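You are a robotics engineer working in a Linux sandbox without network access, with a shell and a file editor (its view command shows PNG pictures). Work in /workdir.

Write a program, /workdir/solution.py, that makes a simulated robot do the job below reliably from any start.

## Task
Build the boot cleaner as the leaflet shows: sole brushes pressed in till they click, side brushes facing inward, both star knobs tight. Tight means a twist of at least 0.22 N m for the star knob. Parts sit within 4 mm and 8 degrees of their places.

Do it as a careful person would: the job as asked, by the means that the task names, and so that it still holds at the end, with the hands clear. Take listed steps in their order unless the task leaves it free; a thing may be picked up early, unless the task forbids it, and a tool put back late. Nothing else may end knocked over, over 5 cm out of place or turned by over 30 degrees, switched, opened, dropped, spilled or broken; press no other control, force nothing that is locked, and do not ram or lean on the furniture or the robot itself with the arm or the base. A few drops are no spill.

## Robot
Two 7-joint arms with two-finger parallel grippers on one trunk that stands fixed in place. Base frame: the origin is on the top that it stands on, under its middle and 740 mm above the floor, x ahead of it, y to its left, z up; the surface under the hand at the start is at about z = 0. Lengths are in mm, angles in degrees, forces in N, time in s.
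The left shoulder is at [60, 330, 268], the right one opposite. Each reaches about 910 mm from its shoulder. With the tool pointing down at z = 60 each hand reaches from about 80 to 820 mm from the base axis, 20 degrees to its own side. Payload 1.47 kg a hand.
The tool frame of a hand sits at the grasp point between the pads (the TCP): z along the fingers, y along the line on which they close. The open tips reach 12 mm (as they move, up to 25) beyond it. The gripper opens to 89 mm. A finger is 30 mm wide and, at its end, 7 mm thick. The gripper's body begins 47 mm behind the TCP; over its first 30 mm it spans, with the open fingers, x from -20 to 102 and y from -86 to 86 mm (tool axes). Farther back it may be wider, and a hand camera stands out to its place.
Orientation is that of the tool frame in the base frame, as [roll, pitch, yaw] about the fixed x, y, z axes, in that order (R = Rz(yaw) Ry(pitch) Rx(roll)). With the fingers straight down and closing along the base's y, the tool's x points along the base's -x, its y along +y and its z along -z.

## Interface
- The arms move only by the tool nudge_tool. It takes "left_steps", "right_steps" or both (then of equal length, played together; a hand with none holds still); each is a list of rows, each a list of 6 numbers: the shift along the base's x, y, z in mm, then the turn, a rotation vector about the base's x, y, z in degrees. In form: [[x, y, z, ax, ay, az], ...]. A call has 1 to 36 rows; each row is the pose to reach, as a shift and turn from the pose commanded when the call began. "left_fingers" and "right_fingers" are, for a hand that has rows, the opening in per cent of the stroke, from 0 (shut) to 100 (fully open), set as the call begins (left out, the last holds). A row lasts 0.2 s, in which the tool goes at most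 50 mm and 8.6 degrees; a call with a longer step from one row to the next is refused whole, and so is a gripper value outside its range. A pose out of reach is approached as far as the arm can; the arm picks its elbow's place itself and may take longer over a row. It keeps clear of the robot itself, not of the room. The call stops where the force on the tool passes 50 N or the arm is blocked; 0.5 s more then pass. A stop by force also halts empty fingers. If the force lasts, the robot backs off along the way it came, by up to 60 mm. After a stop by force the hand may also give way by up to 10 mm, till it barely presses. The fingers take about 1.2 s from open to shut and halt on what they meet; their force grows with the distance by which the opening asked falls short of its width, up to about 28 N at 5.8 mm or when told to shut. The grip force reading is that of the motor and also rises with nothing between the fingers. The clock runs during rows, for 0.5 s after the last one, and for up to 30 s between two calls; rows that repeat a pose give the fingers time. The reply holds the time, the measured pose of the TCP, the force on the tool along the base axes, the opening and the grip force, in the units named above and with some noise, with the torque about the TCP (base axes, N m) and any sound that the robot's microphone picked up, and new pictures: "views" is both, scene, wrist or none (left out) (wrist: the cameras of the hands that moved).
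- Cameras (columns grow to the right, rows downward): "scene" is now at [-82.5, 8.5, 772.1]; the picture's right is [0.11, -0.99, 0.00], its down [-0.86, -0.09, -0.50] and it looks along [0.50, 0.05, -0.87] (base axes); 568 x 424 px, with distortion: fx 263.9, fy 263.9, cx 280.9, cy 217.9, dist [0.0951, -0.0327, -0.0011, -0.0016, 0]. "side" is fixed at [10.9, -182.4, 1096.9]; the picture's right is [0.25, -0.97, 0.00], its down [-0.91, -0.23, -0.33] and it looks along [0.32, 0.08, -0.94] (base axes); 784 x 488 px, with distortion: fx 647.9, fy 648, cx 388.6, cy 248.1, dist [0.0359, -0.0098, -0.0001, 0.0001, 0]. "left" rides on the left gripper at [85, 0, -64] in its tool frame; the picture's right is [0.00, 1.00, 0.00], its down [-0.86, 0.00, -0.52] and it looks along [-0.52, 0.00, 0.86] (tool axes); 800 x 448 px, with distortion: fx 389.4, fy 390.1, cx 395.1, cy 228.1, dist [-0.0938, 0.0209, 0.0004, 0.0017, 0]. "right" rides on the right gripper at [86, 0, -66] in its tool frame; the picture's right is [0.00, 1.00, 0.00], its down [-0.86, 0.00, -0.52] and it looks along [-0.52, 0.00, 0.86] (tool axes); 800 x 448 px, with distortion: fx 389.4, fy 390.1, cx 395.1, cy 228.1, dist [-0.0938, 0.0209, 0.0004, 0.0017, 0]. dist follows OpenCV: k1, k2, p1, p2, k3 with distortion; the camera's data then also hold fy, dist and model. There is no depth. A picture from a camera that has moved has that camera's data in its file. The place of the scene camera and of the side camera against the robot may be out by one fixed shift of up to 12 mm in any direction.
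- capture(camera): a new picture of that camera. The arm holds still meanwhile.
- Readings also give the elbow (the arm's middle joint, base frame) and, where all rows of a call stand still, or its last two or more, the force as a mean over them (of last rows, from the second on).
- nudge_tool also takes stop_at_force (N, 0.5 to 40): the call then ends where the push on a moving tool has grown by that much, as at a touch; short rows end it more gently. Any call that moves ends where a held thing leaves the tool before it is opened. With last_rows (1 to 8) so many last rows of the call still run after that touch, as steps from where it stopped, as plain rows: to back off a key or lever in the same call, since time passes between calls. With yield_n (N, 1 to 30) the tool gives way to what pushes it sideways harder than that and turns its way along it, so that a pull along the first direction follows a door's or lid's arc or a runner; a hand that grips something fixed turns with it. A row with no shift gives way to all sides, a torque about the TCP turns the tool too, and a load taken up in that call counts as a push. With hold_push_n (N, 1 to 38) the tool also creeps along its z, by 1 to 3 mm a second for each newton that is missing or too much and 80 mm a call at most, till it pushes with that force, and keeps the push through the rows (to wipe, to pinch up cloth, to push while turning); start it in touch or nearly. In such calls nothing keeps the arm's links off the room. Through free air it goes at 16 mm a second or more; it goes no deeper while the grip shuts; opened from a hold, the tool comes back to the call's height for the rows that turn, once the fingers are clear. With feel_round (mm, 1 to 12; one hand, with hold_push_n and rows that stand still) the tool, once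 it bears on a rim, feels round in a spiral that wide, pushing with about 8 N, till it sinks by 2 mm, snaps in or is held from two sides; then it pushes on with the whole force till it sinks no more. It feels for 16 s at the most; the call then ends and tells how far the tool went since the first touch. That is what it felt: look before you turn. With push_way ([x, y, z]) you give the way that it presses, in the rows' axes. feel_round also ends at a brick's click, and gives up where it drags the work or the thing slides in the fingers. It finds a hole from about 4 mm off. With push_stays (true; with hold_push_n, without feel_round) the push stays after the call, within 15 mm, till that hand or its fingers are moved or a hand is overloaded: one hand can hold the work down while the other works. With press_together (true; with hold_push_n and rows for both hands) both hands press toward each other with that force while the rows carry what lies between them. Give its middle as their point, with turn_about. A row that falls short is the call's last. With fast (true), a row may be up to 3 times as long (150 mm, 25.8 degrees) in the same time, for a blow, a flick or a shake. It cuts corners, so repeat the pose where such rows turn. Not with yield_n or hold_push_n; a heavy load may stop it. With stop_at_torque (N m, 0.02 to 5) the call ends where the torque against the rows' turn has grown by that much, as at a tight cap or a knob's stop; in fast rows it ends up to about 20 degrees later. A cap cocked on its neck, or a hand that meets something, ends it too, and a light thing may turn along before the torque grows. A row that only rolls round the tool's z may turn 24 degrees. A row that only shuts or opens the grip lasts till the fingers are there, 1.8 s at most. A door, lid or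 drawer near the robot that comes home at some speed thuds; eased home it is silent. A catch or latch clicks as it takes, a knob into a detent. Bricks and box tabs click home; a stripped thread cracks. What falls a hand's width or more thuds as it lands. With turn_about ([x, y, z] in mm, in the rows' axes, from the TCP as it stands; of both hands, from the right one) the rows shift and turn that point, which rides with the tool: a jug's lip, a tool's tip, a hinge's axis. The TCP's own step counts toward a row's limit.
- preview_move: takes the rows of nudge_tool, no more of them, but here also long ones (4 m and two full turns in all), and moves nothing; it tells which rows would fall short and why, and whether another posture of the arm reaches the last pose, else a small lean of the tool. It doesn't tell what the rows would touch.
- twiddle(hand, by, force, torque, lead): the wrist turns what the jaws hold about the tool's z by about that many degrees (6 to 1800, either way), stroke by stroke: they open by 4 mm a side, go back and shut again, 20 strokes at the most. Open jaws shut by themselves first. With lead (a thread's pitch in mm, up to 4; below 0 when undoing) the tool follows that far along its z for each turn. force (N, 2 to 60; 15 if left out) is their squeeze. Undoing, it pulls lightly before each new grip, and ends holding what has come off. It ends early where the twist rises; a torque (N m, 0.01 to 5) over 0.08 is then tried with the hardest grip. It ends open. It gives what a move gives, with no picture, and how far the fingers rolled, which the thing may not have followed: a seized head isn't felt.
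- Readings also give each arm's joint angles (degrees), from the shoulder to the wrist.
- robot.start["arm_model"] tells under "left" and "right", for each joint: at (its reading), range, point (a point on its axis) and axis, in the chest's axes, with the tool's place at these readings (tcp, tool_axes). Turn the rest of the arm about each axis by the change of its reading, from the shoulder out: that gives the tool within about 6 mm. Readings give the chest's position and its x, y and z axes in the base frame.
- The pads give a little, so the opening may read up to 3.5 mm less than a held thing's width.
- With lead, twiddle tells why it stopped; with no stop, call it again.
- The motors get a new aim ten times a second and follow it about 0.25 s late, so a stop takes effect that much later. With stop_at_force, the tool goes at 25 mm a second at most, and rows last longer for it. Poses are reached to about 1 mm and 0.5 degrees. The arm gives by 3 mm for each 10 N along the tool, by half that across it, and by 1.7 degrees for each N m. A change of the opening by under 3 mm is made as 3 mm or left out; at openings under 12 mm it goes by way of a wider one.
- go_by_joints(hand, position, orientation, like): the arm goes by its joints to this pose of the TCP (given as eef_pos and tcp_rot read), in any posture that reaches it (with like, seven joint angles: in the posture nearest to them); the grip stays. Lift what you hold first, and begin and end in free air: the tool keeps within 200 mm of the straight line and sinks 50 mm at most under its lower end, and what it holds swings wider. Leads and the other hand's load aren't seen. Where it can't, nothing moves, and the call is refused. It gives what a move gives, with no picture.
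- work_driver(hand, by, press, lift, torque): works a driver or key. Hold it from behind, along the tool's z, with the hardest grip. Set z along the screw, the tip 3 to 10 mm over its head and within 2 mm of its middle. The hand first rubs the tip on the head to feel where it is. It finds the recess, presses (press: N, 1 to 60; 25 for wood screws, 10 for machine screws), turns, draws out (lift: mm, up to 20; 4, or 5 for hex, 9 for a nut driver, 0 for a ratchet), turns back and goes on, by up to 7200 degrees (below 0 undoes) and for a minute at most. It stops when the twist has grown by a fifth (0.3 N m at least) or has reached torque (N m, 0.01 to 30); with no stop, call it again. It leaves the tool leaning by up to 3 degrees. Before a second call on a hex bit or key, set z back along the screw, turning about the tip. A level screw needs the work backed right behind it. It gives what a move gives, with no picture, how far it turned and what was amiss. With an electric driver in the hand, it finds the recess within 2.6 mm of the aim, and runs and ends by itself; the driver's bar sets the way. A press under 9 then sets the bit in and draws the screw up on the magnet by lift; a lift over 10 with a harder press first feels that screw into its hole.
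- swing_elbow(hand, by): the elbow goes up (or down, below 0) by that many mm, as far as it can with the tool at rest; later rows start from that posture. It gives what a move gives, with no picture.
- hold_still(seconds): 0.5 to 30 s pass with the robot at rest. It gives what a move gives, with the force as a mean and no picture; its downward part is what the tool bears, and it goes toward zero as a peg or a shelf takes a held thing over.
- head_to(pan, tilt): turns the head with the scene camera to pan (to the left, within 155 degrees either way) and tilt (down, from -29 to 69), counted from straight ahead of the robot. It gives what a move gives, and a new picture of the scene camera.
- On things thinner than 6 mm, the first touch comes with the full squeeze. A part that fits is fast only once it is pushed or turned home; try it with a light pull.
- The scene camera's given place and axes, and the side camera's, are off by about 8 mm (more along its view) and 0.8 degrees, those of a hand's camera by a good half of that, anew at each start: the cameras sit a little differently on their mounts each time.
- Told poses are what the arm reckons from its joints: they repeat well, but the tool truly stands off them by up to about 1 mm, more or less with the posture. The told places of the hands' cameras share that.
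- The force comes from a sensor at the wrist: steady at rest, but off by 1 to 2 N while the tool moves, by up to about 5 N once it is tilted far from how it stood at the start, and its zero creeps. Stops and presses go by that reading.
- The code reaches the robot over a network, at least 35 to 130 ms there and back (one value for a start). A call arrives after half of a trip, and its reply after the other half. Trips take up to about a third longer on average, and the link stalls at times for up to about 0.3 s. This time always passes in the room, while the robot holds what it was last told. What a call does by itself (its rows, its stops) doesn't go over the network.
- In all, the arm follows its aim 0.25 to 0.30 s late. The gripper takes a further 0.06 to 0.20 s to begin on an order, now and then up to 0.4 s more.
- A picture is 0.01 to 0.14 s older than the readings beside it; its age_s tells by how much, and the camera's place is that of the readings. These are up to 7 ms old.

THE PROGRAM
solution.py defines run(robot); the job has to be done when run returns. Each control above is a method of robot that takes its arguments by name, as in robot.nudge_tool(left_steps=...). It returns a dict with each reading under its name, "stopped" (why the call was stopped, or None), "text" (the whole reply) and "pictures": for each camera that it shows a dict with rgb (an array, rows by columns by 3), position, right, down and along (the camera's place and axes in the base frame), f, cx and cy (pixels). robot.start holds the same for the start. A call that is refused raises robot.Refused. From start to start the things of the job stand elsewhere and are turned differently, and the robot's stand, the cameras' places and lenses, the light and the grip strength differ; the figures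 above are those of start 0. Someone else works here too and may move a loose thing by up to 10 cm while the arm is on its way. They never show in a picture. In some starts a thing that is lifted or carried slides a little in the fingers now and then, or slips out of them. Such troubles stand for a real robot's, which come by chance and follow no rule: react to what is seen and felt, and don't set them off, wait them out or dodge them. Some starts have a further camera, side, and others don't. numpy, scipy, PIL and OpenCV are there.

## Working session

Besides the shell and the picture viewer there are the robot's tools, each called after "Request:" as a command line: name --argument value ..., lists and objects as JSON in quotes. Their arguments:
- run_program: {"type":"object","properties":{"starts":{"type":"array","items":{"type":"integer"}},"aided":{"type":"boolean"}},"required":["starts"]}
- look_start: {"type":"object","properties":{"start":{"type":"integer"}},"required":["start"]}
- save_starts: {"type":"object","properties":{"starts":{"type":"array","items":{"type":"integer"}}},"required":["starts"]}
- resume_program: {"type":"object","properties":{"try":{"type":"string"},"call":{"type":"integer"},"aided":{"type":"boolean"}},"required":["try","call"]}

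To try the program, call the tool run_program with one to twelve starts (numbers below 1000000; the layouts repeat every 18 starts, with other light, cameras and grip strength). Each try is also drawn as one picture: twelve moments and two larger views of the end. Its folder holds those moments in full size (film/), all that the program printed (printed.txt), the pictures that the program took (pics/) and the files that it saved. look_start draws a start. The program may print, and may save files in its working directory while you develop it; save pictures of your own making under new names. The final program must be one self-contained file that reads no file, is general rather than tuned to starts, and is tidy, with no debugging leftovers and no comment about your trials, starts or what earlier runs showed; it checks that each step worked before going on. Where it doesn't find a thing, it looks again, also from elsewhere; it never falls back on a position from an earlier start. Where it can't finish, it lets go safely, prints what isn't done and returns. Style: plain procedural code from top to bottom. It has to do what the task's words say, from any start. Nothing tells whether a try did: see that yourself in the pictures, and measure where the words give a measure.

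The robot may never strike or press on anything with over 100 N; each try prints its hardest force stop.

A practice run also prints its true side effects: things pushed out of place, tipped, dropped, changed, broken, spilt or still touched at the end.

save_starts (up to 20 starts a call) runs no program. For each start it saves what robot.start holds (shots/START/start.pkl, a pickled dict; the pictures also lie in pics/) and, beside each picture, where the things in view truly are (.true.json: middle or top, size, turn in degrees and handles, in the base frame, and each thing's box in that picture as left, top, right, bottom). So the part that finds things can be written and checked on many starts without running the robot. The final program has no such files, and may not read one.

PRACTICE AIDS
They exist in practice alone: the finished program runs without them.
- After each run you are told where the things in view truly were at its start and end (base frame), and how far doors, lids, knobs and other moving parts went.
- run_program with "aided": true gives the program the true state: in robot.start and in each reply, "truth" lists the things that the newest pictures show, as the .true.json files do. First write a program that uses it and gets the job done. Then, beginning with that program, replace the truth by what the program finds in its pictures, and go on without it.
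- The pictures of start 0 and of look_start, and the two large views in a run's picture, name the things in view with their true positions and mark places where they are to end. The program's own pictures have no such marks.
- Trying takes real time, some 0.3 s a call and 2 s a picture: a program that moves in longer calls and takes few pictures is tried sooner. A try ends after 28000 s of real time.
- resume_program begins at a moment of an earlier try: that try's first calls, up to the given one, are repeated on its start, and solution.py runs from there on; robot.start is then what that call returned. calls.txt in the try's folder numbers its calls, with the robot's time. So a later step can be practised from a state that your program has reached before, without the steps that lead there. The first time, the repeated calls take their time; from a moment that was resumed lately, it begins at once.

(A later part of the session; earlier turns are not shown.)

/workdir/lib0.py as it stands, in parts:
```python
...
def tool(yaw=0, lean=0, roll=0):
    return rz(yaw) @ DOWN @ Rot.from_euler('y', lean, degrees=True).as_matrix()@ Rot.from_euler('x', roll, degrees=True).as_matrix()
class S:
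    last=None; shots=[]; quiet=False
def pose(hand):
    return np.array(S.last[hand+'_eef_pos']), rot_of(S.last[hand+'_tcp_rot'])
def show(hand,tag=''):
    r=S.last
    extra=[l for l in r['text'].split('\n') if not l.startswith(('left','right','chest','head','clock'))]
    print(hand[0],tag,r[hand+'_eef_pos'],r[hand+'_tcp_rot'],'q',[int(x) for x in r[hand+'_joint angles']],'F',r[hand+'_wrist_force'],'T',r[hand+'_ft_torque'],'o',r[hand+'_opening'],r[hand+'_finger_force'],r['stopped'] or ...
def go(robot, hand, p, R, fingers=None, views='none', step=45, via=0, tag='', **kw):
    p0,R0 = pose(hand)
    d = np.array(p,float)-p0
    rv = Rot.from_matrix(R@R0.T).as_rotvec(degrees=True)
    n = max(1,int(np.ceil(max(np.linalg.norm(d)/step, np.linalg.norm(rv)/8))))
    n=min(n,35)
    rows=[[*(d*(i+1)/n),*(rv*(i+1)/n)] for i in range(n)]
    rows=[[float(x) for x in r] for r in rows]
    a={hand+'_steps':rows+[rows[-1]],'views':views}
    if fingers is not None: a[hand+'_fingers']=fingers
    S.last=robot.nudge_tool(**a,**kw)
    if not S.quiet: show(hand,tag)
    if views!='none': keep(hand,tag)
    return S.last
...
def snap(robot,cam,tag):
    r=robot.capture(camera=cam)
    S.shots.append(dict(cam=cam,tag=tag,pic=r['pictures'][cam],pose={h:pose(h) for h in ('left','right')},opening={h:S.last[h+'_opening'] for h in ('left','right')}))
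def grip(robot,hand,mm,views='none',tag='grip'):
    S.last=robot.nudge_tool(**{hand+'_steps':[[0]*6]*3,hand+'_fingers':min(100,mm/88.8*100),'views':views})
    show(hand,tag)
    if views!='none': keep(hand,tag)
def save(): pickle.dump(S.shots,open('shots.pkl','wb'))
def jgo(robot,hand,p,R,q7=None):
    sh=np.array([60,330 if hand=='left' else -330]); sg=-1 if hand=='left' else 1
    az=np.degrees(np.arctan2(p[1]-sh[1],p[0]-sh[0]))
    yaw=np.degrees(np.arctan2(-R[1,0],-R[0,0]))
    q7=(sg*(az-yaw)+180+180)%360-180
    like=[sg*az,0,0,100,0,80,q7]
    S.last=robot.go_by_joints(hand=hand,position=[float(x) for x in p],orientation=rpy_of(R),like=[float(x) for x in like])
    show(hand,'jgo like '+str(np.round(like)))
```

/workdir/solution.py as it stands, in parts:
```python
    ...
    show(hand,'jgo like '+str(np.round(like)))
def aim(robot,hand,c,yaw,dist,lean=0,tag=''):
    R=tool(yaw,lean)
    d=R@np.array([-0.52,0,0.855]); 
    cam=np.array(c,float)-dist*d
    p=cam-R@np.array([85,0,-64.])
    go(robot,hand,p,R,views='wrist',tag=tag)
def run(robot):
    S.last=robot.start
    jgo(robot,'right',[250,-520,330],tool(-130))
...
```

```bash
cd /workdir; grep -m1 "passed its limit" runs/003_start0/printed.txt | cut -c130-700; cat > vw.py <<'EOF'
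import pickle,cv2,numpy as np,sys
def g(im,gam=0.65): return (255*(im/255.)**gam).astype(np.uint8)
def sheet(ims,cols,name,scale=1):
    h=max(i.shape[0] for i in ims); w=max(i.shape[1] for i in ims)
    ims=[cv2.copyMakeBorder(i,0,h-i.shape[0],0,w-i.shape[1],0) for i in ims]
    while len(ims)%cols: ims.append(np.zeros_like(ims[0]))
    o=np.vstack([np.hstack(ims[i:i+cols]) for i in range(0,len(ims),cols)])
    if scale!=1: o=cv2.resize(o,None,fx=scale,fy=scale,interpolation=cv2.INTER_AREA if scale<1 else cv2.INTER_CUBIC)
    cv2.imwrite(name,o)
def bgr(s,gam=0.65,label=True,flip=False):
    im=g(s['pic']['rgb'][:,:,::-1],gam)
    if flip: im=im[::-1,::-1]
    im=im.copy()
    if label: cv2.putText(im,str(s['tag']),(5,20),0,0.6,(0,0,255),2)
    return im
if __name__=='__main__':
    sh=pickle.load(open(sys.argv[1],'rb'))
    idx=eval(sys.argv[2]) if len(sys.argv)>2 else range(len(sh))
    print([(i,s['tag']) for i,s in enumerate(sh)])
    sheet([bgr(sh[i],flip=sh[i]['cam'] in('left','right')) for i in idx],int(sys.argv[3]) if len(sys.argv)>3 else 2,'my/a.png',float(sys.argv[4]) if len(sys.argv)>4 else 1)
EOF
python3 vw.py runs/003_start0/shots.pkl "[0,4,7,8,14,19]"
```

```text
 stopped in row 5 (left hand): the force on the tool passed its limit at 82 N (the readings are from after the stop); the commanded pose is now the measured one ['stops so far: 1, the hardest at 82 N', 'stopped in row 5 (left hand): the force on the tool passed its limit at 82 N (the readings are from after the stop); the commanded pose is now the measured one']
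[(0, 'foot0'), (1, 'foot45'), (2, 'foot90'), (3, 'foot135'), (4, 'foot180'), (5, 'foot225'), (6, 'foot270'), (7, 'footb270'), (8, 'footb180'), (9, 'footb90'), (10, 'footb0'), (11, 'open88'), (12, 'open70'), (13, 'open50'), (14, 'open42'), (15, 'open36'), (16, 'open30'), (17, 'open20'), (18, 'open6'), (19, 'open0')]
```

View /workdir/my/a.png

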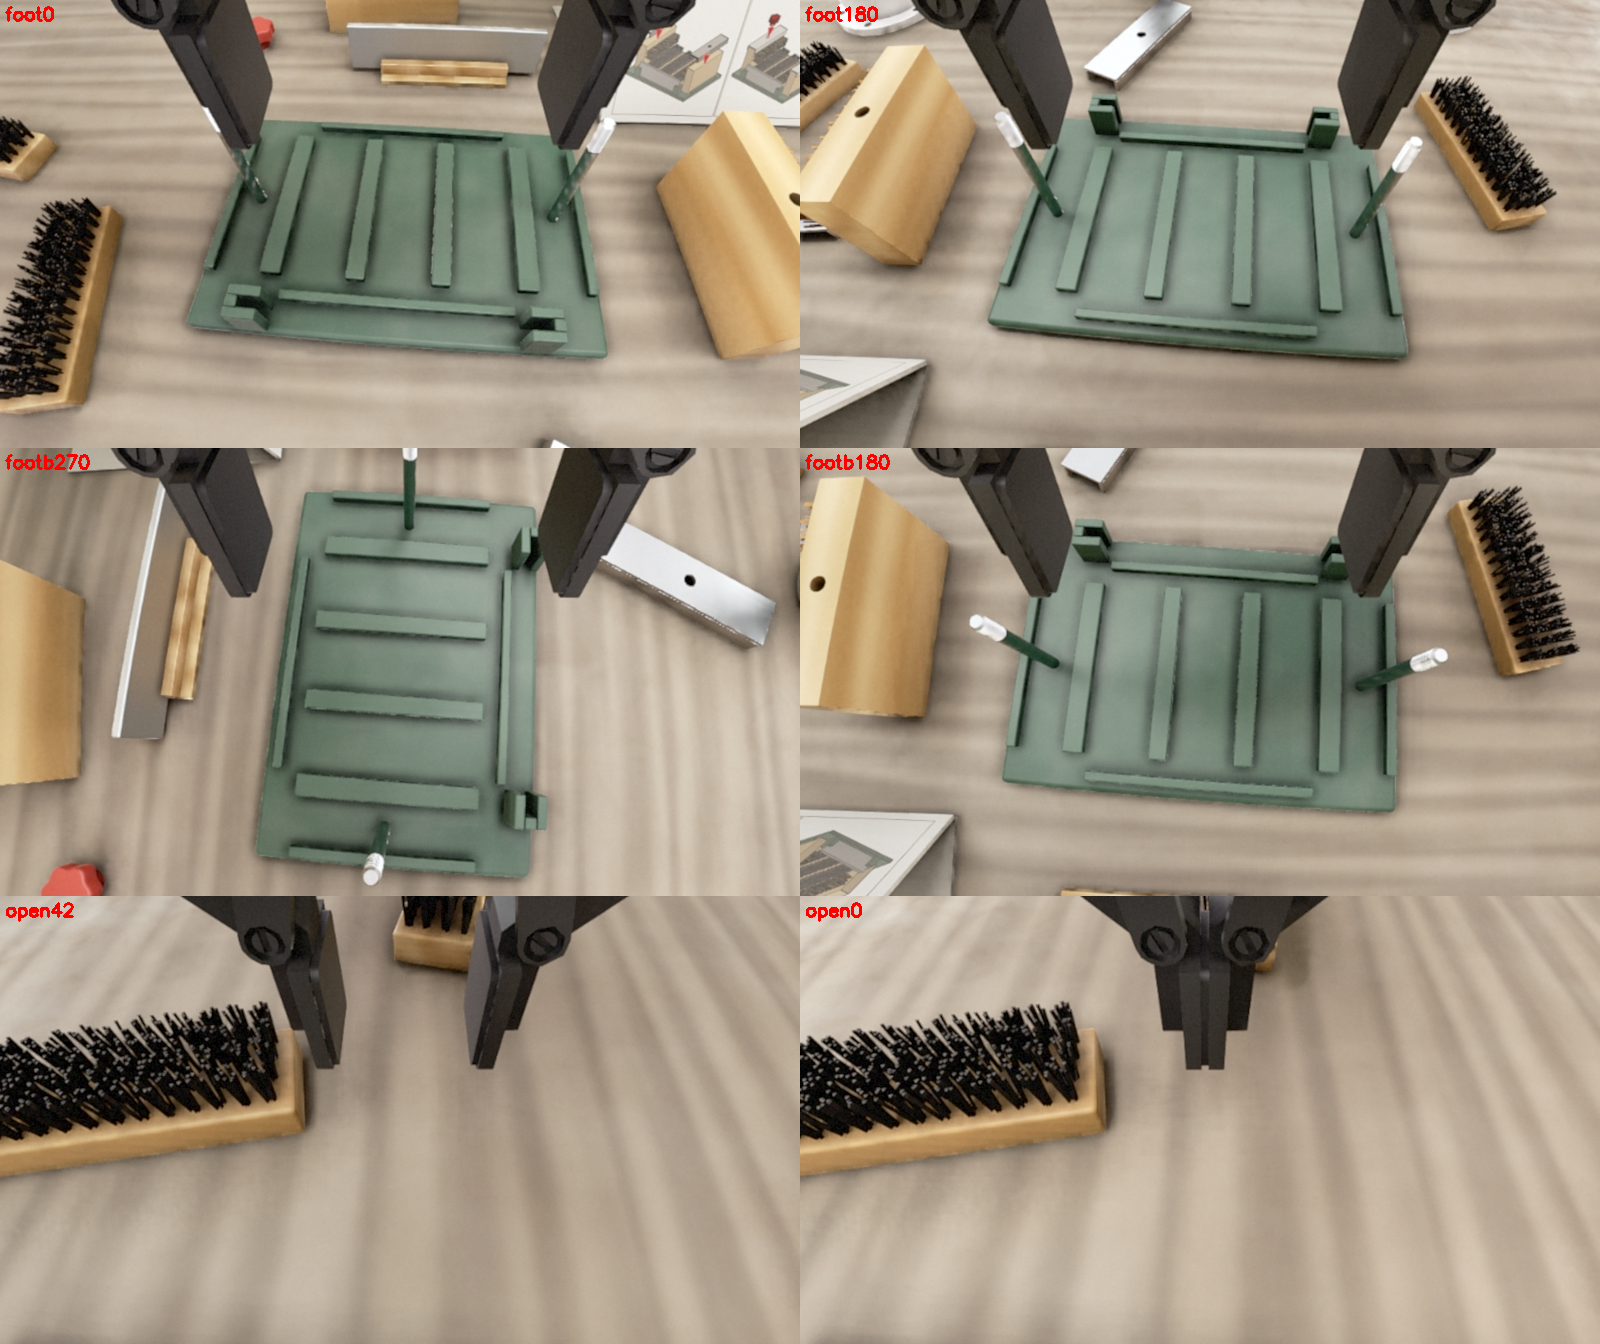

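```bash
cd /workdir; cat > vis0.py <<'EOF'
import numpy as np, cv2, pickle
from scipy.spatial.transform import Rotation as Rot
from scipy.optimize import least_squares
from scipy.ndimage import map_coordinates
from vw import *
np.set_printoptions(precision=2,suppress=True,linewidth=200)
def rz(a): return Rot.from_euler('z', a, degrees=True).as_matrix()
def cam_of(s,mount=np.zeros(6)):
    p=s['pic']; R=np.array([p['right'],p['down'],p['along']]).T
    U,_,Vt=np.linalg.svd(R); R=U@Vt
    return np.array(p['position'])+R@mount[:3], R@Rot.from_rotvec(mount[3:6],degrees=True).as_matrix()
def project(s,P,mount=np.zeros(6)):
    c,R=cam_of(s,mount); p=s['pic']
    q=(P-c)@R; z=np.maximum(q[...,2],1); x=q[...,0]/z; y=q[...,1]/z
    k1,k2,p1,p2,k3=p['dist']; r2=np.minimum(x*x+y*y,3); d=1+k1*r2+k2*r2*r2+k3*r2**3
    return np.stack([p['f']*(x*d+2*p1*x*y+p2*(r2+2*x*x))+p['cx'], p['fy']*(y*d+p1*(r2+2*y*y)+2*p2*x*y)+p['cy']],-1)
def ortho(s,c,yaw,z,half,res,mount=np.zeros(6)):
    xs=np.arange(half[0],-half[0],-res); ys=np.arange(half[1],-half[1],-res)
    X,Y=np.meshgrid(xs,ys,indexing='ij')
    P=np.stack([X,Y,0*X+z],-1)@rz(yaw).T+[c[0],c[1],0]
    uv=project(s,P,mount).astype(np.float32)
    return cv2.remap(s['pic']['rgb'][:,:,::-1],uv[...,0],uv[...,1],cv2.INTER_CUBIC)
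def grid(im,half,res,step=10):
    im=im.copy()
    for x in range(-int(half[0])//step*step,int(half[0]),step):
        r=int(round((half[0]-x)/res)); cv2.line(im,(0,r),(12,r),(0,0,255),1); cv2.putText(im,str(x),(14,r+4),0,0.35,(0,0,255),1)
    for y in range(-int(half[1])//step*step,int(half[1]),step):
        r=int(round((half[1]-y)/res)); cv2.line(im,(r,0),(r,12),(0,0,255),1); cv2.putText(im,str(y),(r-10,24),0,0.35,(0,0,255),1)
    return im
EOF
python3 -c "
from vis0 import *
sh=pickle.load(open('runs/003_start0/shots.pkl','rb'))
half=(110,150)
ims=[grid(g(ortho(sh[i],(373,59),-4,16,half,0.3),0.5),half,0.3) for i in (8,10)]
sheet(ims,1,'my/a.png')
"
```

```text
(no output)
```

View /workdir/my/a.png

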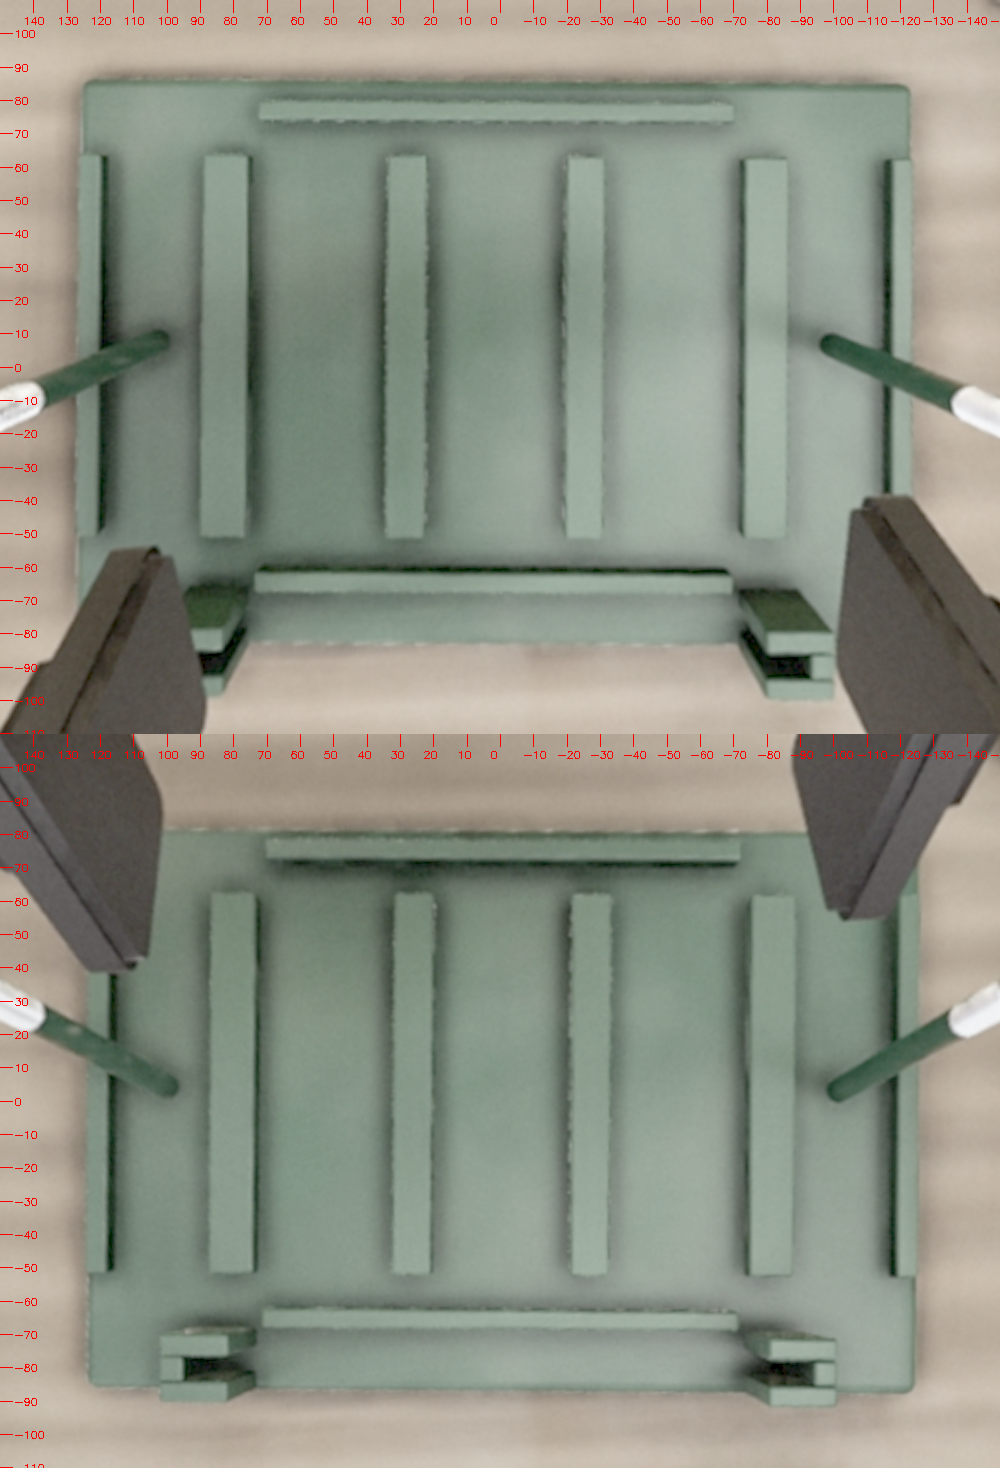

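```bash
cd /workdir; cat >> vis0.py <<'EOF'

def box_edges(boxes, nper=None, step=6):
    """sample points on top/vertical(/bottom for those on the table) edges"""
    P=[];D=[];N=[];cnt=[];k=0
    for b in boxes:
        x0,x1,y0,y1,z0,z1=b[:6]
        es=[((x0,y0,z1),(x1,y0,z1)),((x0,y1,z1),(x1,y1,z1)),((x0,y0,z1),(x0,y1,z1)),((x1,y0,z1),(x1,y1,z1)),
            ((x0,y0,z0),(x1,y0,z0)),((x0,y1,z0),(x1,y1,z0)),((x0,y0,z0),(x0,y1,z0)),((x1,y0,z0),(x1,y1,z0)),
            ((x0,y0,z0),(x0,y0,z1)),((x1,y0,z0),(x1,y0,z1)),((x0,y1,z0),(x0,y1,z1)),((x1,y1,z0),(x1,y1,z1))]
        for j,(a,c) in enumerate(es):
            a=np.array(a,float);c=np.array(c,float);L=np.linalg.norm(c-a)
            n=nper[k] if nper is not None else max(1,int(L/step)); cnt.append(n); k+=1
            t=(np.arange(n)+0.5)/n*0.9+0.05
            P.append(a+t[:,None]*(c-a)); D.append(np.tile((c-a)/max(L,1e-6),(n,1))); N.append(np.full(n,j))
    return np.vstack(P),np.vstack(D),np.concatenate(N),cnt
def hidden(P,eye,boxes,eps=0.05):
    d=eye-P; out=np.zeros(len(P),bool)
    for b in boxes:
        lo=np.array(b[0:6:2])+eps; hi=np.array(b[1:6:2])-eps
        with np.errstate(divide='ignore',invalid='ignore'):
            t0=(lo-P)/d; t1=(hi-P)/d
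        a=np.minimum(t0,t1).max(1); c=np.maximum(t0,t1).min(1)
        out|=(c>np.maximum(a,0))&(a<1)
    return out
def search(img,uv,nrm,rng):
    ts=np.arange(-rng-1,rng+1.01,0.5)
    tan=np.stack([-nrm[:,1],nrm[:,0]],1)
    pr=0
    for o in (-1.5,0,1.5):
        q=(uv[:,None]+ts[None,:,None]*nrm[:,None]+o*tan[:,None]).astype(np.float32)
        pr=pr+cv2.remap(img,q[...,0],q[...,1],cv2.INTER_CUBIC,borderMode=cv2.BORDER_REPLICATE)/3
    gr=np.linalg.norm(pr[:,2:]-pr[:,:-2],axis=2); t=ts[1:-1]
    w=gr*np.exp(-0.5*(t/rng)**2)[None]
    pk=(gr[:,1:-1]>=gr[:,2:])&(gr[:,1:-1]>=gr[:,:-2])
    i=np.argmax(w[:,1:-1]*pk,1)+1; r=np.arange(len(uv))
    a,b,c=gr[r,i-1],gr[r,i],gr[r,i+1]
    off=t[i]+0.5*np.clip(0.5*(a-c)/(a-2*b+c-1e-9),-0.5,0.5)
    return off, b*pk[r,i-1]
def fingermask(s):
    m=np.zeros((448,800),np.uint8)
    o=s['opening'][s['cam']]; ext=np.sqrt(55**2-(35.465-(88.8-o)/2)**2)-42.04+12
    p,R=s['pose'][s['cam']]
    for sg in (-1,1):
        for (y0,y1,z0,z1) in ((-1,10,ext+2,ext-25),(-1,20,ext-22,ext-50),(-1,32,ext-42,ext-62)):
            P=np.array([[x,sg*(o/2+y),z] for x in(-18,18) for y in (y0,y1) for z in (z0,z1)])@R.T+p
            cv2.fillConvexPoly(m,cv2.convexHull(project(s,P).astype(np.int32)),1)
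    return cv2.dilate(m,np.ones((25,25),np.uint8))
def fit(shots,par,free,model,rngs=(8,6,4,3,2,2),thr=0.03,extra=None,kinds=range(12),step=6):
    """par: dict with x,y,z,yaw,m0..m5 and dims"""
    imgs=[cv2.GaussianBlur(np.log(s['pic']['rgb'].astype(np.float32)+20),(0,0),0.7) for s in shots]
    fm=[fingermask(s) if s['cam'] in('left','right') else np.zeros(s['pic']['rgb'].shape[:2]) for s in shots]
    cnt=box_edges(model(par),step=step)[3]
    def world(par):
        P,D,N,_=box_edges(model(par),cnt); R=rz(par['yaw'])
        return P,P@R.T+[par['x'],par['y'],par['z']],D@R.T,N
    mt=lambda par:np.array([par['m%d'%i] for i in range(6)])
    for rng in rngs:
        P,W,D,N=world(par); obs=[]
        for s,img,m in zip(shots,imgs,fm):
            eye=(cam_of(s,mt(par))[0]-[par['x'],par['y'],par['z']])@rz(par['yaw'])
            uv=project(s,W,mt(par)); t=project(s,W+D,mt(par))-uv; t/=np.linalg.norm(t,axis=1)[:,None]+1e-9
            n=np.stack([-t[:,1],t[:,0]],1); H,Wd=m.shape
            ok=~hidden(P,eye,model(par))&(uv[:,0]>5)&(uv[:,0]<Wd-6)&(uv[:,1]>5)&(uv[:,1]<H-6)&np.isin(N,kinds)
            ok[ok]=m[uv[ok,1].astype(int),uv[ok,0].astype(int)]==0
            i=np.nonzero(ok)[0]
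            if len(i)==0: obs.append((i,uv[i],n[i])); continue
            off,st=search(img,uv[i],n[i],rng); k=st>thr
            obs.append((i[k],uv[i[k]]+off[k,None]*n[i[k]],n[i[k]]))
        x0=np.array([par[k] for k in free],float)
        def res(x):
            p=dict(par); p.update(zip(free,x)); W=world(p)[1]
            return np.concatenate([((project(s,W[i],mt(p))-uv)*n).sum(1) for s,(i,uv,n) in zip(shots,obs)]+[(x-x0)*0.3]+([extra(p)] if extra else []))
        r=least_squares(res,x0,loss='cauchy',f_scale=max(0.5,rng/4),max_nfev=12)
        par=dict(par); par.update(zip(free,r.x))
    print('n',len(r.fun),'median',np.median(abs(r.fun)).round(2),{k:round(float(par[k]),2) for k in free})
    return par,obs
def overlay(s,par,model,crop=None,zoom=2,gam=0.55,extra=None):
    mt=np.array([par['m%d'%i] for i in range(6)])
    P,D,N,_=box_edges(model(par),step=2); t=[par['x'],par['y'],par['z']]; R=rz(par['yaw'])
    eye=(cam_of(s,mt)[0]-t)@R
    P=P[~hidden(P,eye,model(par))]
    if extra is not None: P=np.vstack([P,extra])
    uv=project(s,P@R.T+t,mt)
    im=cv2.resize(bgr(s,gam,False),None,fx=zoom,fy=zoom,interpolation=cv2.INTER_CUBIC)
    q=((uv+0.5)*zoom-0.5).round().astype(int)
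    for u,v in q:
        if 0<=u<im.shape[1] and 0<=v<im.shape[0]: im[v,u]=(255,0,255)
    lo=np.clip(q.min(0)-25,0,None); hi=q.max(0)+25
    return im[lo[1]:hi[1],lo[0]:hi[0]][::-1,::-1].copy()
EOF
cat > fitfoot.py <<'EOF'
from vis0 import *
sh=pickle.load(open('runs/003_start0/shots.pkl','rb'))[:11]
def model(p):
    t=p['t']; B=[(p['xf'],p['xb'],-p['w'],p['w'],0,t)]
    for sg in(-1,1):
        def add(x0,x1,y0,y1,z): B.append((x0,x1,*sorted((sg*y0,sg*y1)),t,z))
        add(-p['rl'],p['rl'],p['a0'],p['a1'],p['h'])
        add(-p['rl'],p['rl'],p['b0'],p['b1'],p['h'])
        add(-p['sl'],p['sl'],p['c0'],p['c1'],p['hs'])
        add(p['p0'],p['p1'],p['q0'],p['q2'],p['hp'])
        add(p['p2'],p['p3'],p['q0'],p['q2'],p['hp'])
        add(p['p1'],p['p2'],p['q1'],p['q2'],p['hp'])
    B.append((p['e0'],p['e1'],-p['el'],p['el'],t,p['he']))
    B.append((-p['e1'],-p['e0'],-p['el'],p['el'],t,p['he']))
    return B
par=dict(x=378.5,y=58.6,z=0,yaw=-4,t=8,xf=-94,xb=82,w=128,rl=57,a0=21,a1=32.5,b0=74.5,b1=87.5,c0=118,c1=124,sl=57,h=16,hs=16,he=16,p0=-92,p1=-87,p2=-80,p3=-75,q0=75,q1=88,q2=94,hp=34,e0=68,e1=73.5,el=71,m0=0,m1=0,m2=0,m3=0,m4=0,m5=0)
M=['m%d'%i for i in range(6)]
if __name__=='__main__':
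    par,_=fit(sh,par,['x','y','yaw','z','xf','xb','w']+M,model,rngs=(10,8,6,4),kinds=range(4))
    par,_=fit(sh,par,[k for k in par if k!='z'],model,rngs=(4,3,3,2,2,2),kinds=[0,1,2,3,8,9,10,11])
    par,_=fit(sh,par,[k for k in par],model,rngs=(2,2,1.5))
    pickle.dump(par,open('my/footpar.pkl','wb'))
    sheet([overlay(sh[i],par,model,zoom=3) for i in (0,4)],1,'my/a.png')
EOF
time python3 fitfoot.py
```

```text
n 5259 median 0.54 {'x': 378.82, 'y': 58.99, 'yaw': -3.75, 'z': 2.58, 'xf': -92.69, 'xb': 80.23, 'w': 128.44, 'm0': -1.77, 'm1': 0.84, 'm2': -1.12, 'm3': 0.05, 'm4': 0.54, 'm5': -0.51}
n 5864 median 0.43 {'x': 379.39, 'y': 58.93, 'yaw': -4.12, 't': 6.96, 'xf': -103.66, 'xb': 89.63, 'w': 142.52, 'rl': 62.98, 'a0': 23.22, 'a1': 35.82, 'b0': 82.38, 'b1': 96.75, 'c0': 131.13, 'c1': 137.96, 'sl': 62.85, 'h': 17.8, 'hs': 17.62, 'he': 17.45, 'p0': -102.52, 'p1': -96.29, 'p2': -88.25, 'p3': -82.18, 'q0': 82.8, 'q1': 96.06, 'q2': 102.76, 'hp': 39.97, 'e0': 75.04, 'e1': 81.1, 'el': 78.79, 'm0': -0.88, 'm1': 2.04, 'm2': -30.65, 'm3': 0.24, 'm4': 0.33, 'm5': -0.2}
n 8335 median 0.51 {'x': 379.33, 'y': 58.95, 'z': 6.22, 'yaw': -4.04, 't': 3.11, 'xf': -103.59, 'xb': 89.9, 'w': 142.39, 'rl': 62.99, 'a0': 23.22, 'a1': 35.8, 'b0': 82.33, 'b1': 96.61, 'c0': 130.9, 'c1': 137.82, 'sl': 62.75, 'h': 14.31, 'hs': 14.29, 'he': 13.86, 'p0': -102.38, 'p1': -96.19, 'p2': -88.09, 'p3': -82.1, 'q0': 82.68, 'q1': 95.92, 'q2': 102.74, 'hp': 36.43, 'e0': 75.08, 'e1': 80.99, 'el': 78.67, 'm0': -0.77, 'm1': 1.84, 'm2': -30.54, 'm3': 0.19, 'm4': 0.31, 'm5': -0.28}
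real	0m17.606s
user	0m26.807s
sys	0m0.141s
```

View /workdir/my/a.png

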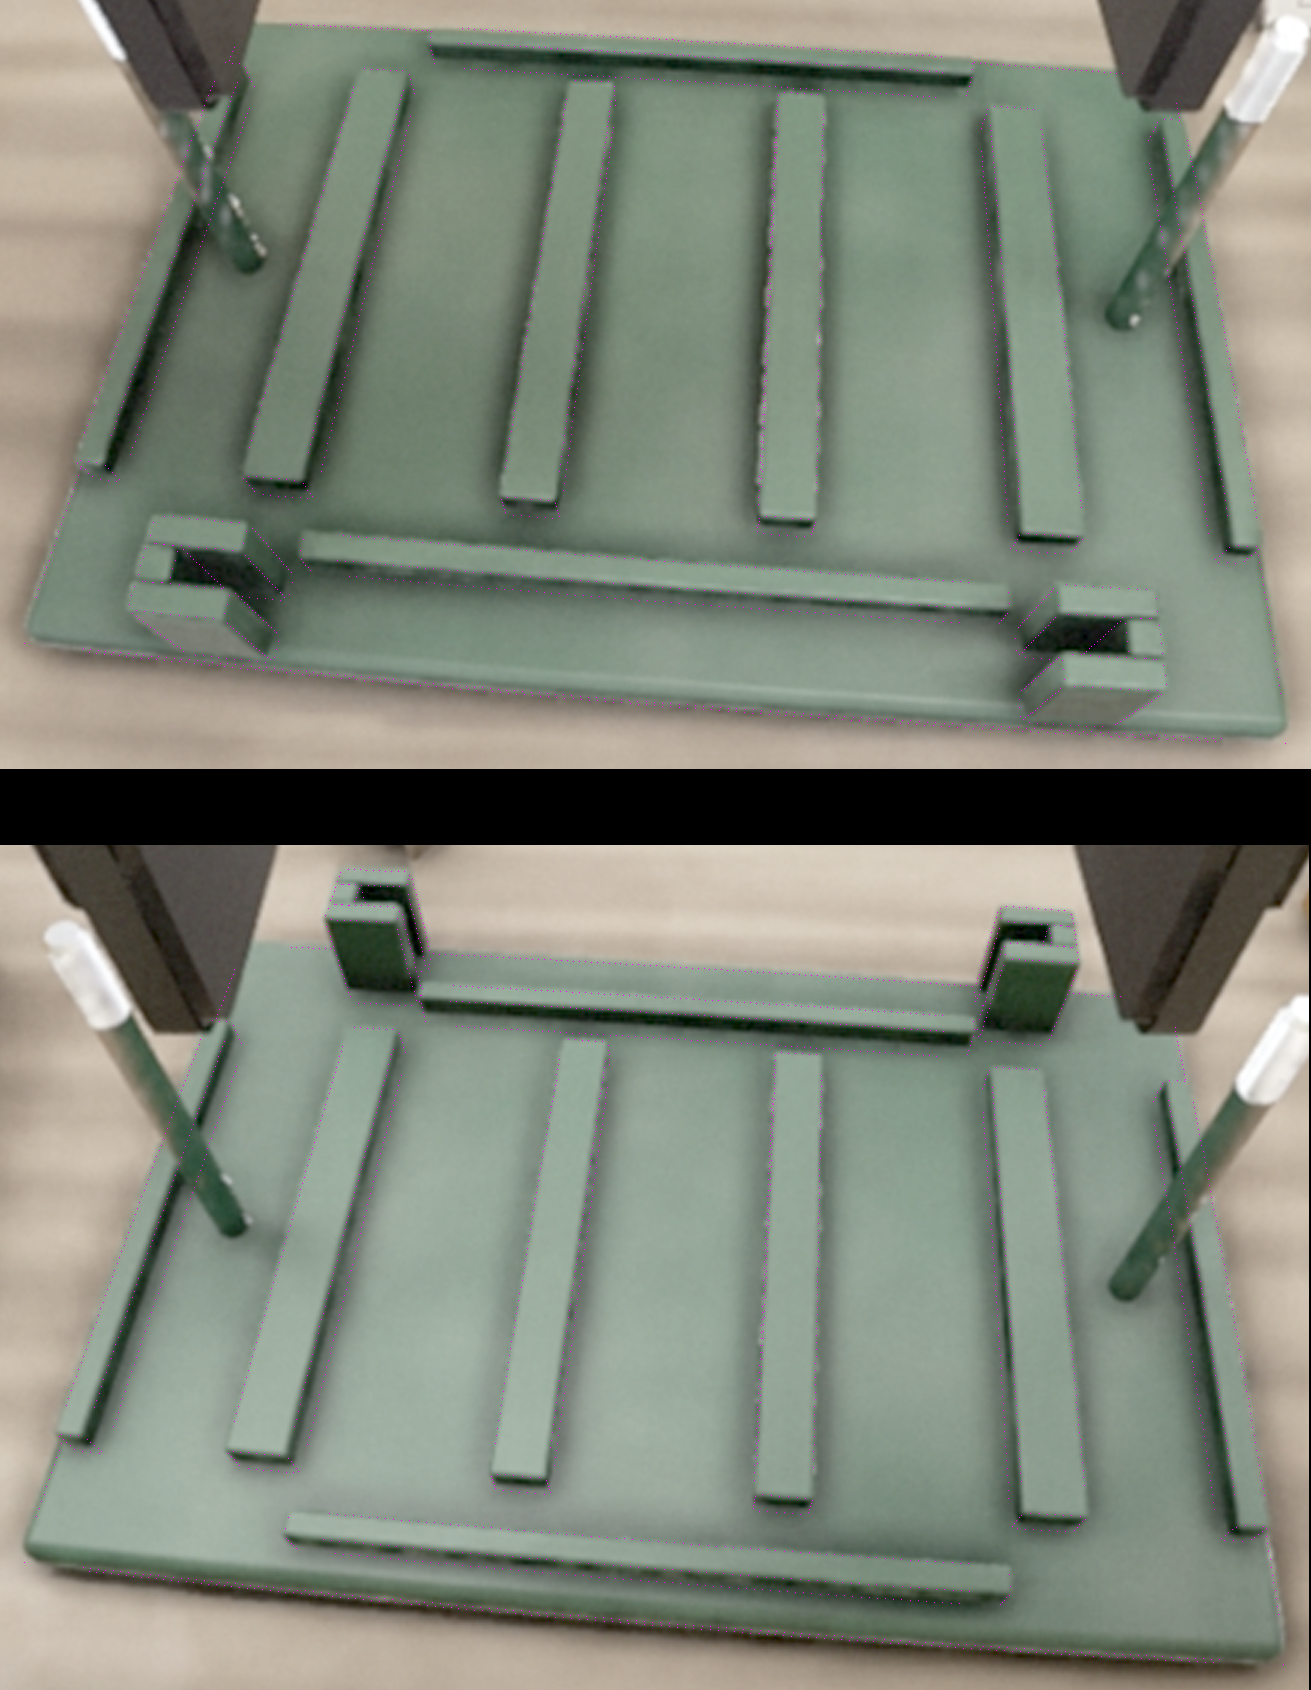

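```bash
cd /workdir; python3 - <<'EOF'
s=open('lib0.py').read()
s=s.replace("class S:\n    last=None; shots=[]; quiet=False","class S:\n    last=None; shots=[]; quiet=False; cmd={}")
s=s.replace("""    p0,R0 = pose(hand)
    d =""","""    p0,R0 = S.cmd.get(hand) or pose(hand)
    d =""")
s=s.replace("""    if not S.quiet: show(hand,tag)
""","""    S.cmd[hand]=None if (S.last['stopped'] or 'hold_push_n' in kw or 'yield_n' in kw) else (np.array(p,float),R)
    if not S.quiet: show(hand,tag+' err %s'%(pose(hand)[0]-p))
""")
s=s.replace("    show(hand,'jgo like","    S.cmd[hand]=(np.array(p,float),R)\n    show(hand,'jgo like")
s=s.replace("r['stopped'] or '',extra or '')","extra or '')").replace("'head','clock'))]","'head','clock','stops so far'))]")
s+='''
def aim(robot,hand,c,yaw,dist,lean=0,tag=''):
    R=tool(yaw,lean)
    d=R@np.array([-0.52,0,0.855]); 
    cam=np.array(c,float)-dist*d
    p=cam-R@np.array([85,0,-64.])
    go(robot,hand,p,R,views='wrist',tag=tag)
'''
open('lib0.py','w').write(s)
EOF
cat lib0.py > solution.py; cat >> solution.py <<'EOF'
def run(robot):
    S.last=robot.start
    jgo(robot,'right',[250,-520,330],tool(-130))
    jgo(robot,'left',[330,100,300],tool(0))
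    for yaw,c,d,l in ((0,[420,120,10],400,0),(0,[340,0,10],250,10),(90,[373,100,10],250,10),(90,[440,0,10],380,0),(180,[340,130,10],420,10),(180,[400,20,10],260,0),(250,[373,30,10],300,0),(250,[300,59,10],400,20)):
        aim(robot,'left',c,yaw,d,l,'foot')
    go(robot,'left',[350,290,160],tool(250))
    for yaw,d,l in ((280,190,0),(190,190,0),(100,190,0),(55,190,-25)):
        aim(robot,'left',[307,291,15],yaw,d,l,'sole')
    go(robot,'left',[560,213,160],tool(55))
    for yaw,d,l in ((55,170,-25),(90,170,20),(180,170,0),(250,170,0)):
        aim(robot,'left',[595,213,12],yaw,d,l,'knob')
    go(robot,'left',[560,150,200],tool(250))
    for yaw,d,l in ((270,230,0),(187,230,0),(150,230,-15),(90,230,0),(7,230,0)):
        aim(robot,'left',[650,74,55],yaw,d,l,'side')
    for yaw,d,l in ((0,230,0),(90,230,0),(150,240,10),(270,240,0)):
        aim(robot,'left',[546,21,30],yaw,d,l,'bar')
    go(robot,'left',[260,0,200],tool(200))
    for yaw,d,l in ((240,220,0),(180,220,0),(150,220,0),(150,220,-20)):
        aim(robot,'left',[157,-6,10],yaw,d,l,'cover')
    go(robot,'left',[400,300,300],tool(150))
    jgo(robot,'right',[330,-150,380],tool(-180))
    jgo(robot,'left',[330,130,400],tool(270,-59))
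    snap(robot,'left','gripside')
    jgo(robot,'right',[330,-150,380],tool(-90))
    for o in (88.8,46,30,6):
        grip(robot,'right',o)
        snap(robot,'left','grip%d'%o)
    save()
EOF
```

```text
(no output)
```

Request:
run_program --starts '[0]'

```text
start 0: the program ran to its end; ended at 99 s after 48 calls; force stops 0; side effects: none; picture: runs/004_start0/film.png
truly, at the start (base frame, mm): boot cleaner foot middle [373.0, 59.0, 55.0], turned -94.0 degrees; side brush middle [650.0, 74.0, 43.0], turned 7.0 degrees; rain cover middle [318.0, -249.0, 8.0], turned -86.0 degrees; side brush middle [339.0, -177.0, 43.0], turned -90.0 degrees; rain cover middle [157.0, -6.0, 8.0], turned 61.0 degrees; mud bar middle [546.0, 21.0, 29.0], turned -92.0 degrees; sole brush middle [307.0, 291.0, 19.0], turned -80.0 degrees; sole brush middle [450.0, 451.0, 19.0], turned -13.0 degrees; sole brush middle [250.0, -342.0, 19.0], turned 70.0 degrees; star knob middle [595.0, 213.0, 12.0], turned 60.0 degrees; star knob middle [180.0, -148.0, 12.0], turned -79.0 degrees; boot cleaner leaflet middle [574.0, -327.0, 133.0], turned -90.0 degrees; slotted rest middle [546.0, 21.0, 9.0], turned -92.0 degrees
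truly, at the end (base frame, mm): boot cleaner foot middle [373.0, 59.0, 55.0], turned -94.0 degrees; side brush middle [650.0, 74.0, 43.0], turned 7.0 degrees; rain cover middle [318.0, -249.0, 8.0], turned -86.0 degrees; side brush middle [339.0, -177.0, 43.0], turned -90.0 degrees; rain cover middle [157.0, -6.0, 8.0], turned 61.0 degrees; mud bar middle [546.0, 21.0, 29.0], turned -92.0 degrees; sole brush middle [307.0, 291.0, 19.0], turned -80.0 degrees; sole brush middle [450.0, 451.0, 19.0], turned -13.0 degrees; sole brush middle [250.0, -342.0, 19.0], turned 70.0 degrees; star knob middle [595.0, 213.0, 12.0], turned 60.0 degrees; star knob middle [180.0, -148.0, 12.0], turned -79.0 degrees; boot cleaner leaflet middle [574.0, -327.0, 133.0], turned -90.0 degrees
 [-22.1  34.4  11.9] [523.9, 20.8, 174.6] [172.1, -11.0, -55.8] q [146, -80, -78, 103, -73, 86, 15] F [-0.1, -0.3, -0.5] T [0.03, -0.02, 0.0] o 88.8 0.1 
l bar err [-22.7  34.5  11.6] [536.0, 48.2, 187.6] [165.9, -19.5, 5.6] q [135, -74, -78, 120, -88, 75, 82] F [-0.1, -0.4, 0.0] T [0.04, -0.02, 0.01] o 88.8 0.1 
l bar err [-22.   34.5  12.1] [524.0, 95.3, 183.3] [171.9, -11.2, 124.2] q [164, -27, -123, 100, -34, 76, 175] F [-0.3, -0.4, -0.2] T [0.06, -0.04, -0.02] o 88.8 0.1 
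l  err [-22.5  34.3  11.3] [237.5, 34.3, 211.3] [171.9, -11.0, 54.1] q [175, 55, -120, 142, 36, 69, 83] F [-0.2, -0.3, 0.0] T [0.06, -0.04, 0.01] o 88.8 0.1 
l cover err [-22.4  34.6  11.9] [149.3, 54.1, 146.0] [171.8, -11.2, 94.1] q [175, 79, -110, 145, 53, 91, 120] F [0.0, -0.2, 0.1] T [0.03, -0.01, 0.0] o 88.8 0.1 
l cover err [-22.3  34.7  11.8] [164.1, 28.7, 145.9] [172.1, -11.4, 34.3] q [175, 96, -111, 150, 69, 93, 56] F [-0.3, -0.4, -0.2] T [0.05, -0.04, 0.01] o 88.8 0.0 
l cover err [-22.3  34.2  11.6] [160.2, 13.5, 145.7] [172.2, -11.2, 4.0] q [175, 99, -112, 153, 76, 94, 25] F [-0.1, 0.0, -0.1] T [0.01, -0.03, 0.0] o 88.8 0.1 
l cover err [-33.4  41.   16.9] [184.3, 0.0, 133.5] [179.8, 0.5, 3.3] q [158, 86, -109, 141, 72, 99, 17] F [-0.3, -0.3, -0.3] T [0.05, -0.05, 0.0] o 88.8 0.2 
l  err [-33.4  41.   17.2] [366.6, 341.0, 317.2] [168.3, -16.2, 4.7] q [127, 54, -154, 143, 39, 81, -36] F [-0.2, -0.2, -0.1] T [0.03, -0.05, 0.02] o 88.8 0.1 
r jgo like [ 34.   0.   0. 100.   0.  80.  34.] [329.8, -149.4, 380.2] [180.0, -0.1, 0.0] q [32, -28, 1, 118, 0, 89, 33] F [0.4, 0.7, -0.3] T [-0.09, 0.06, -0.01] o 88.8 0.1 
l jgo like [ 37.   0.   0. 100.   0.  80. 127.] [330.1, 129.9, 400.0] [-180.0, 59.1, 90.1] q [34, -47, -22, 144, 43, 67, 93] F [0.0, -0.4, -0.4] T [-0.02, -0.01, -0.01] o 88.8 0.1 
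r jgo like [ 34.   0.   0. 100.   0.  80. -56.] [329.9, -149.9, 380.0] [-179.9, 0.0, 89.9] q [34, -28, 0, 118, 0, 89, -56] F [0.4, 0.0, 0.1] T [0.0, 0.07, 0.0] o 88.8 0.1 
r grip [329.8, -149.9, 380.0] [-179.9, 0.0, 89.8] q [34, -28, 0, 118, 0, 89, -55] F [0.4, 0.0, 0.1] T [0.0, 0.07, 0.0] o 88.8 0.1 
r grip [329.8, -149.8, 379.9] [-179.9, 0.0, 89.8] q [34, -28, 0, 118, 0, 89, -55] F [0.4, 0.0, 0.1] T [0.01, 0.06, 0.0] o 46.3 0.1 
r grip [329.8, -149.8, 379.9] [-179.9, 0.0, 89.8] q [34, -28, 0, 118, 0, 89, -55] F [0.4, 0.1, 0.1] T [-0.02, 0.06, 0.0] o 30.5 0.0 
r grip [329.9, -149.8, 379.9] [-179.9, 0.0, 89.8] q [34, -28, 0, 118, 0, 89, -55] F [0.4, 0.1, 0.0] T [0.0, 0.07, 0.0] o 6.7 0.1
```

```bash
cd /workdir; sed 's/F \[.*o 88.8//' runs/004_start0/printed.txt | cut -c1-400 | head -32
```

```text
r jgo like [-45.   0.   0. 100.   0.  80. -95.] [250.3, -519.7, 329.5] [-179.9, -0.2, 49.8] q [-42, -41, -1, 135, -1, 86, -93]  0.0 
l jgo like [  40.    0.    0.  100.    0.   80. -140.] [329.8, 100.0, 300.1] [180.0, 0.1, -179.8] q [52, -24, -10, 128, -4, 75, -135]  0.0 
l foot err [ 0.1  0.4 -0.4] [297.1, 120.4, 287.6] [180.0, 0.1, -179.7] q [52, -32, -8, 136, -4, 75, -133]  0.3 
l foot err [-0.2 -0.  -0.3] [321.5, -0.0, 165.0] [179.8, -10.1, 179.9] q [57, 0, -9, 126, 8, 60, -136]  0.0 
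l foot err [ 0.5 -0.2  0.5] [373.5, 81.5, 165.8] [179.8, -10.2, -90.0] q [43, -12, -8, 142, 9, 44, -61]  0.0 
l foot err [-0.6  0.2 -0.2] [439.4, -112.4, 270.7] [-179.9, -0.1, -90.0] q [52, 21, -4, 82, 1, 76, -41]  0.0 
l foot err [-0.  -0.1 -0.3] [420.1, 129.9, 323.5] [179.9, -10.0, 0.1] q [41, -20, -8, 123, -9, 68, 36]  0.0 
l foot err [-0.2 -0.1 -0.4] [450.0, 19.9, 167.9] [-180.0, 0.0, 0.0] q [43, 9, -5, 116, 1, 54, 37]  0.0 
l foot err [-0.5 -0.2 -0.1] [396.8, 96.5, 202.4] [179.8, -0.1, 69.9] q [46, -10, -10, 131, -2, 57, 106]  0.0 
l foot err [ 0.1 -0.3 -0. ] [307.1, 78.0, 313.3] [179.7, -19.8, 70.0] q [50, -16, 5, 119, -14, 88, 127]  0.1 
l  err [-0.4  0.1 -0.2] [349.6, 290.1, 159.8] [-180.0, 0.2, 70.0] q [37, -35, -29, 156, -19, 56, 94]  0.0 
l sole err [-0.3 -0.1 -0.6] [304.3, 304.5, 112.8] [-179.9, 0.1, 100.1] q [26, -39, -24, 168, -19, 50, 120]  0.0 
l sole err [0.3 0.  0.1] [320.9, 293.4, 113.5] [179.9, 0.1, 10.0] q [46, -40, -42, 164, -33, 52, 43]  0.1 
l sole err [ 0.  -0.1 -0. ] [309.4, 277.3, 113.4] [179.9, 0.0, -80.1] q [62, -54, -55, 164, -47, 63, -31]  0.0 
l sole err [-0.4  0.2 -0.2] [275.6, 246.9, 98.2] [179.9, 24.8, -125.0] q [79, -45, -40, 170, -56, 69, -43]  0.1 
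l  err [ 0.2 -0.5  0. ] [560.2, 212.5, 160.0] [180.0, 0.2, -124.9] q [128, -36, -104, 110, -39, 65, -84]  0.1 
l knob err [ 0.5 -0.4  0.9] [574.0, 181.9, 85.2] [-179.7, 24.9, -124.8] q [153, -36, -122, 113, -66, 62, -57]  0.0 
l knob err [-0.1 -0.1  0.4] [594.9, 237.5, 90.0] [-179.9, -20.2, -90.0] q [124, -50, -111, 110, -35, 49, -63]  0.0 
l knob err [ 0.  -0.5  0.1] [598.4, 212.5, 93.4] [179.8, -0.1, 0.2] q [153, -32, -136, 106, -27, 52, 30]  0.1 
l knob err [ 0.5 -0.3  0.2] [596.7, 215.9, 93.6] [-180.0, -0.2, 70.1] q [153, -31, -136, 107, -27, 52, 100]  0.1 
l  err [-0.2 -0.3  0. ] [559.8, 149.7, 200.0] [-180.0, -0.2, 70.0] q [153, -20, -127, 104, -17, 63, 102]  0.1 
l side err [ 0.3 -0.1 -0.3] [650.3, 108.5, 187.3] [-179.9, 0.0, 90.0] q [168, -43, -131, 75, -32, 75, 127]  0.0 
l side err [-0.  -0.  -0.8] [684.3, 78.2, 186.9] [179.6, -0.1, 7.2] q [174, -58, -120, 55, -46, 86, 47]  0.1 
l side err [-25.1  29.8  11.6] [683.6, 69.9, 185.8] [-179.4, 0.3, 2.1] q [174, -72, -91, 50, -76, 100, 47]  0.0 
l side err [-22.3  34.6  11.9] [627.7, 74.0, 199.6] [172.4, -11.2, -56.1] q [151, -79, -77, 81, -73, 92, 0]  0.0 
l side err [-22.3  34.7  12.1] [593.4, 104.5, 199.7] [172.2, -11.2, -138.8] q [160, -77, -77, 68, -70, 113, -84]  0.0 
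l bar err [-22.7  34.7  12.2] [488.7, 55.7, 174.8] [172.0, -11.1, -146.1] q [154, -82, -74, 93, -67, 109, -73]  0.1 
l bar err [-22.1  34.4  11.9] [523.9, 20.8, 174.6] [172.1, -11.0, -55.8] q [146, -80, -78, 103, -73, 86, 15]  0.1 
l bar err [-22.7  34.5  11.6] [536.0, 48.2, 187.6] [165.9, -19.5, 5.6] q [135, -74, -78, 120, -88, 75, 82]  0.1 
l bar err [-22.   34.5  12.1] [524.0, 95.3, 183.3] [171.9, -11.2, 124.2] q [164, -27, -123, 100, -34, 76, 175]  0.1 
l  err [-22.5  34.3  11.3] [237.5, 34.3, 211.3] [171.9, -11.0, 54.1] q [175, 55, -120, 142, 36, 69, 83]  0.1 
l cover err [-22.4  34.6  11.9] [149.3, 54.1, 146.0] [171.8, -11.2, 94.1] q [175, 79, -110, 145, 53, 91, 120]  0.1 
```

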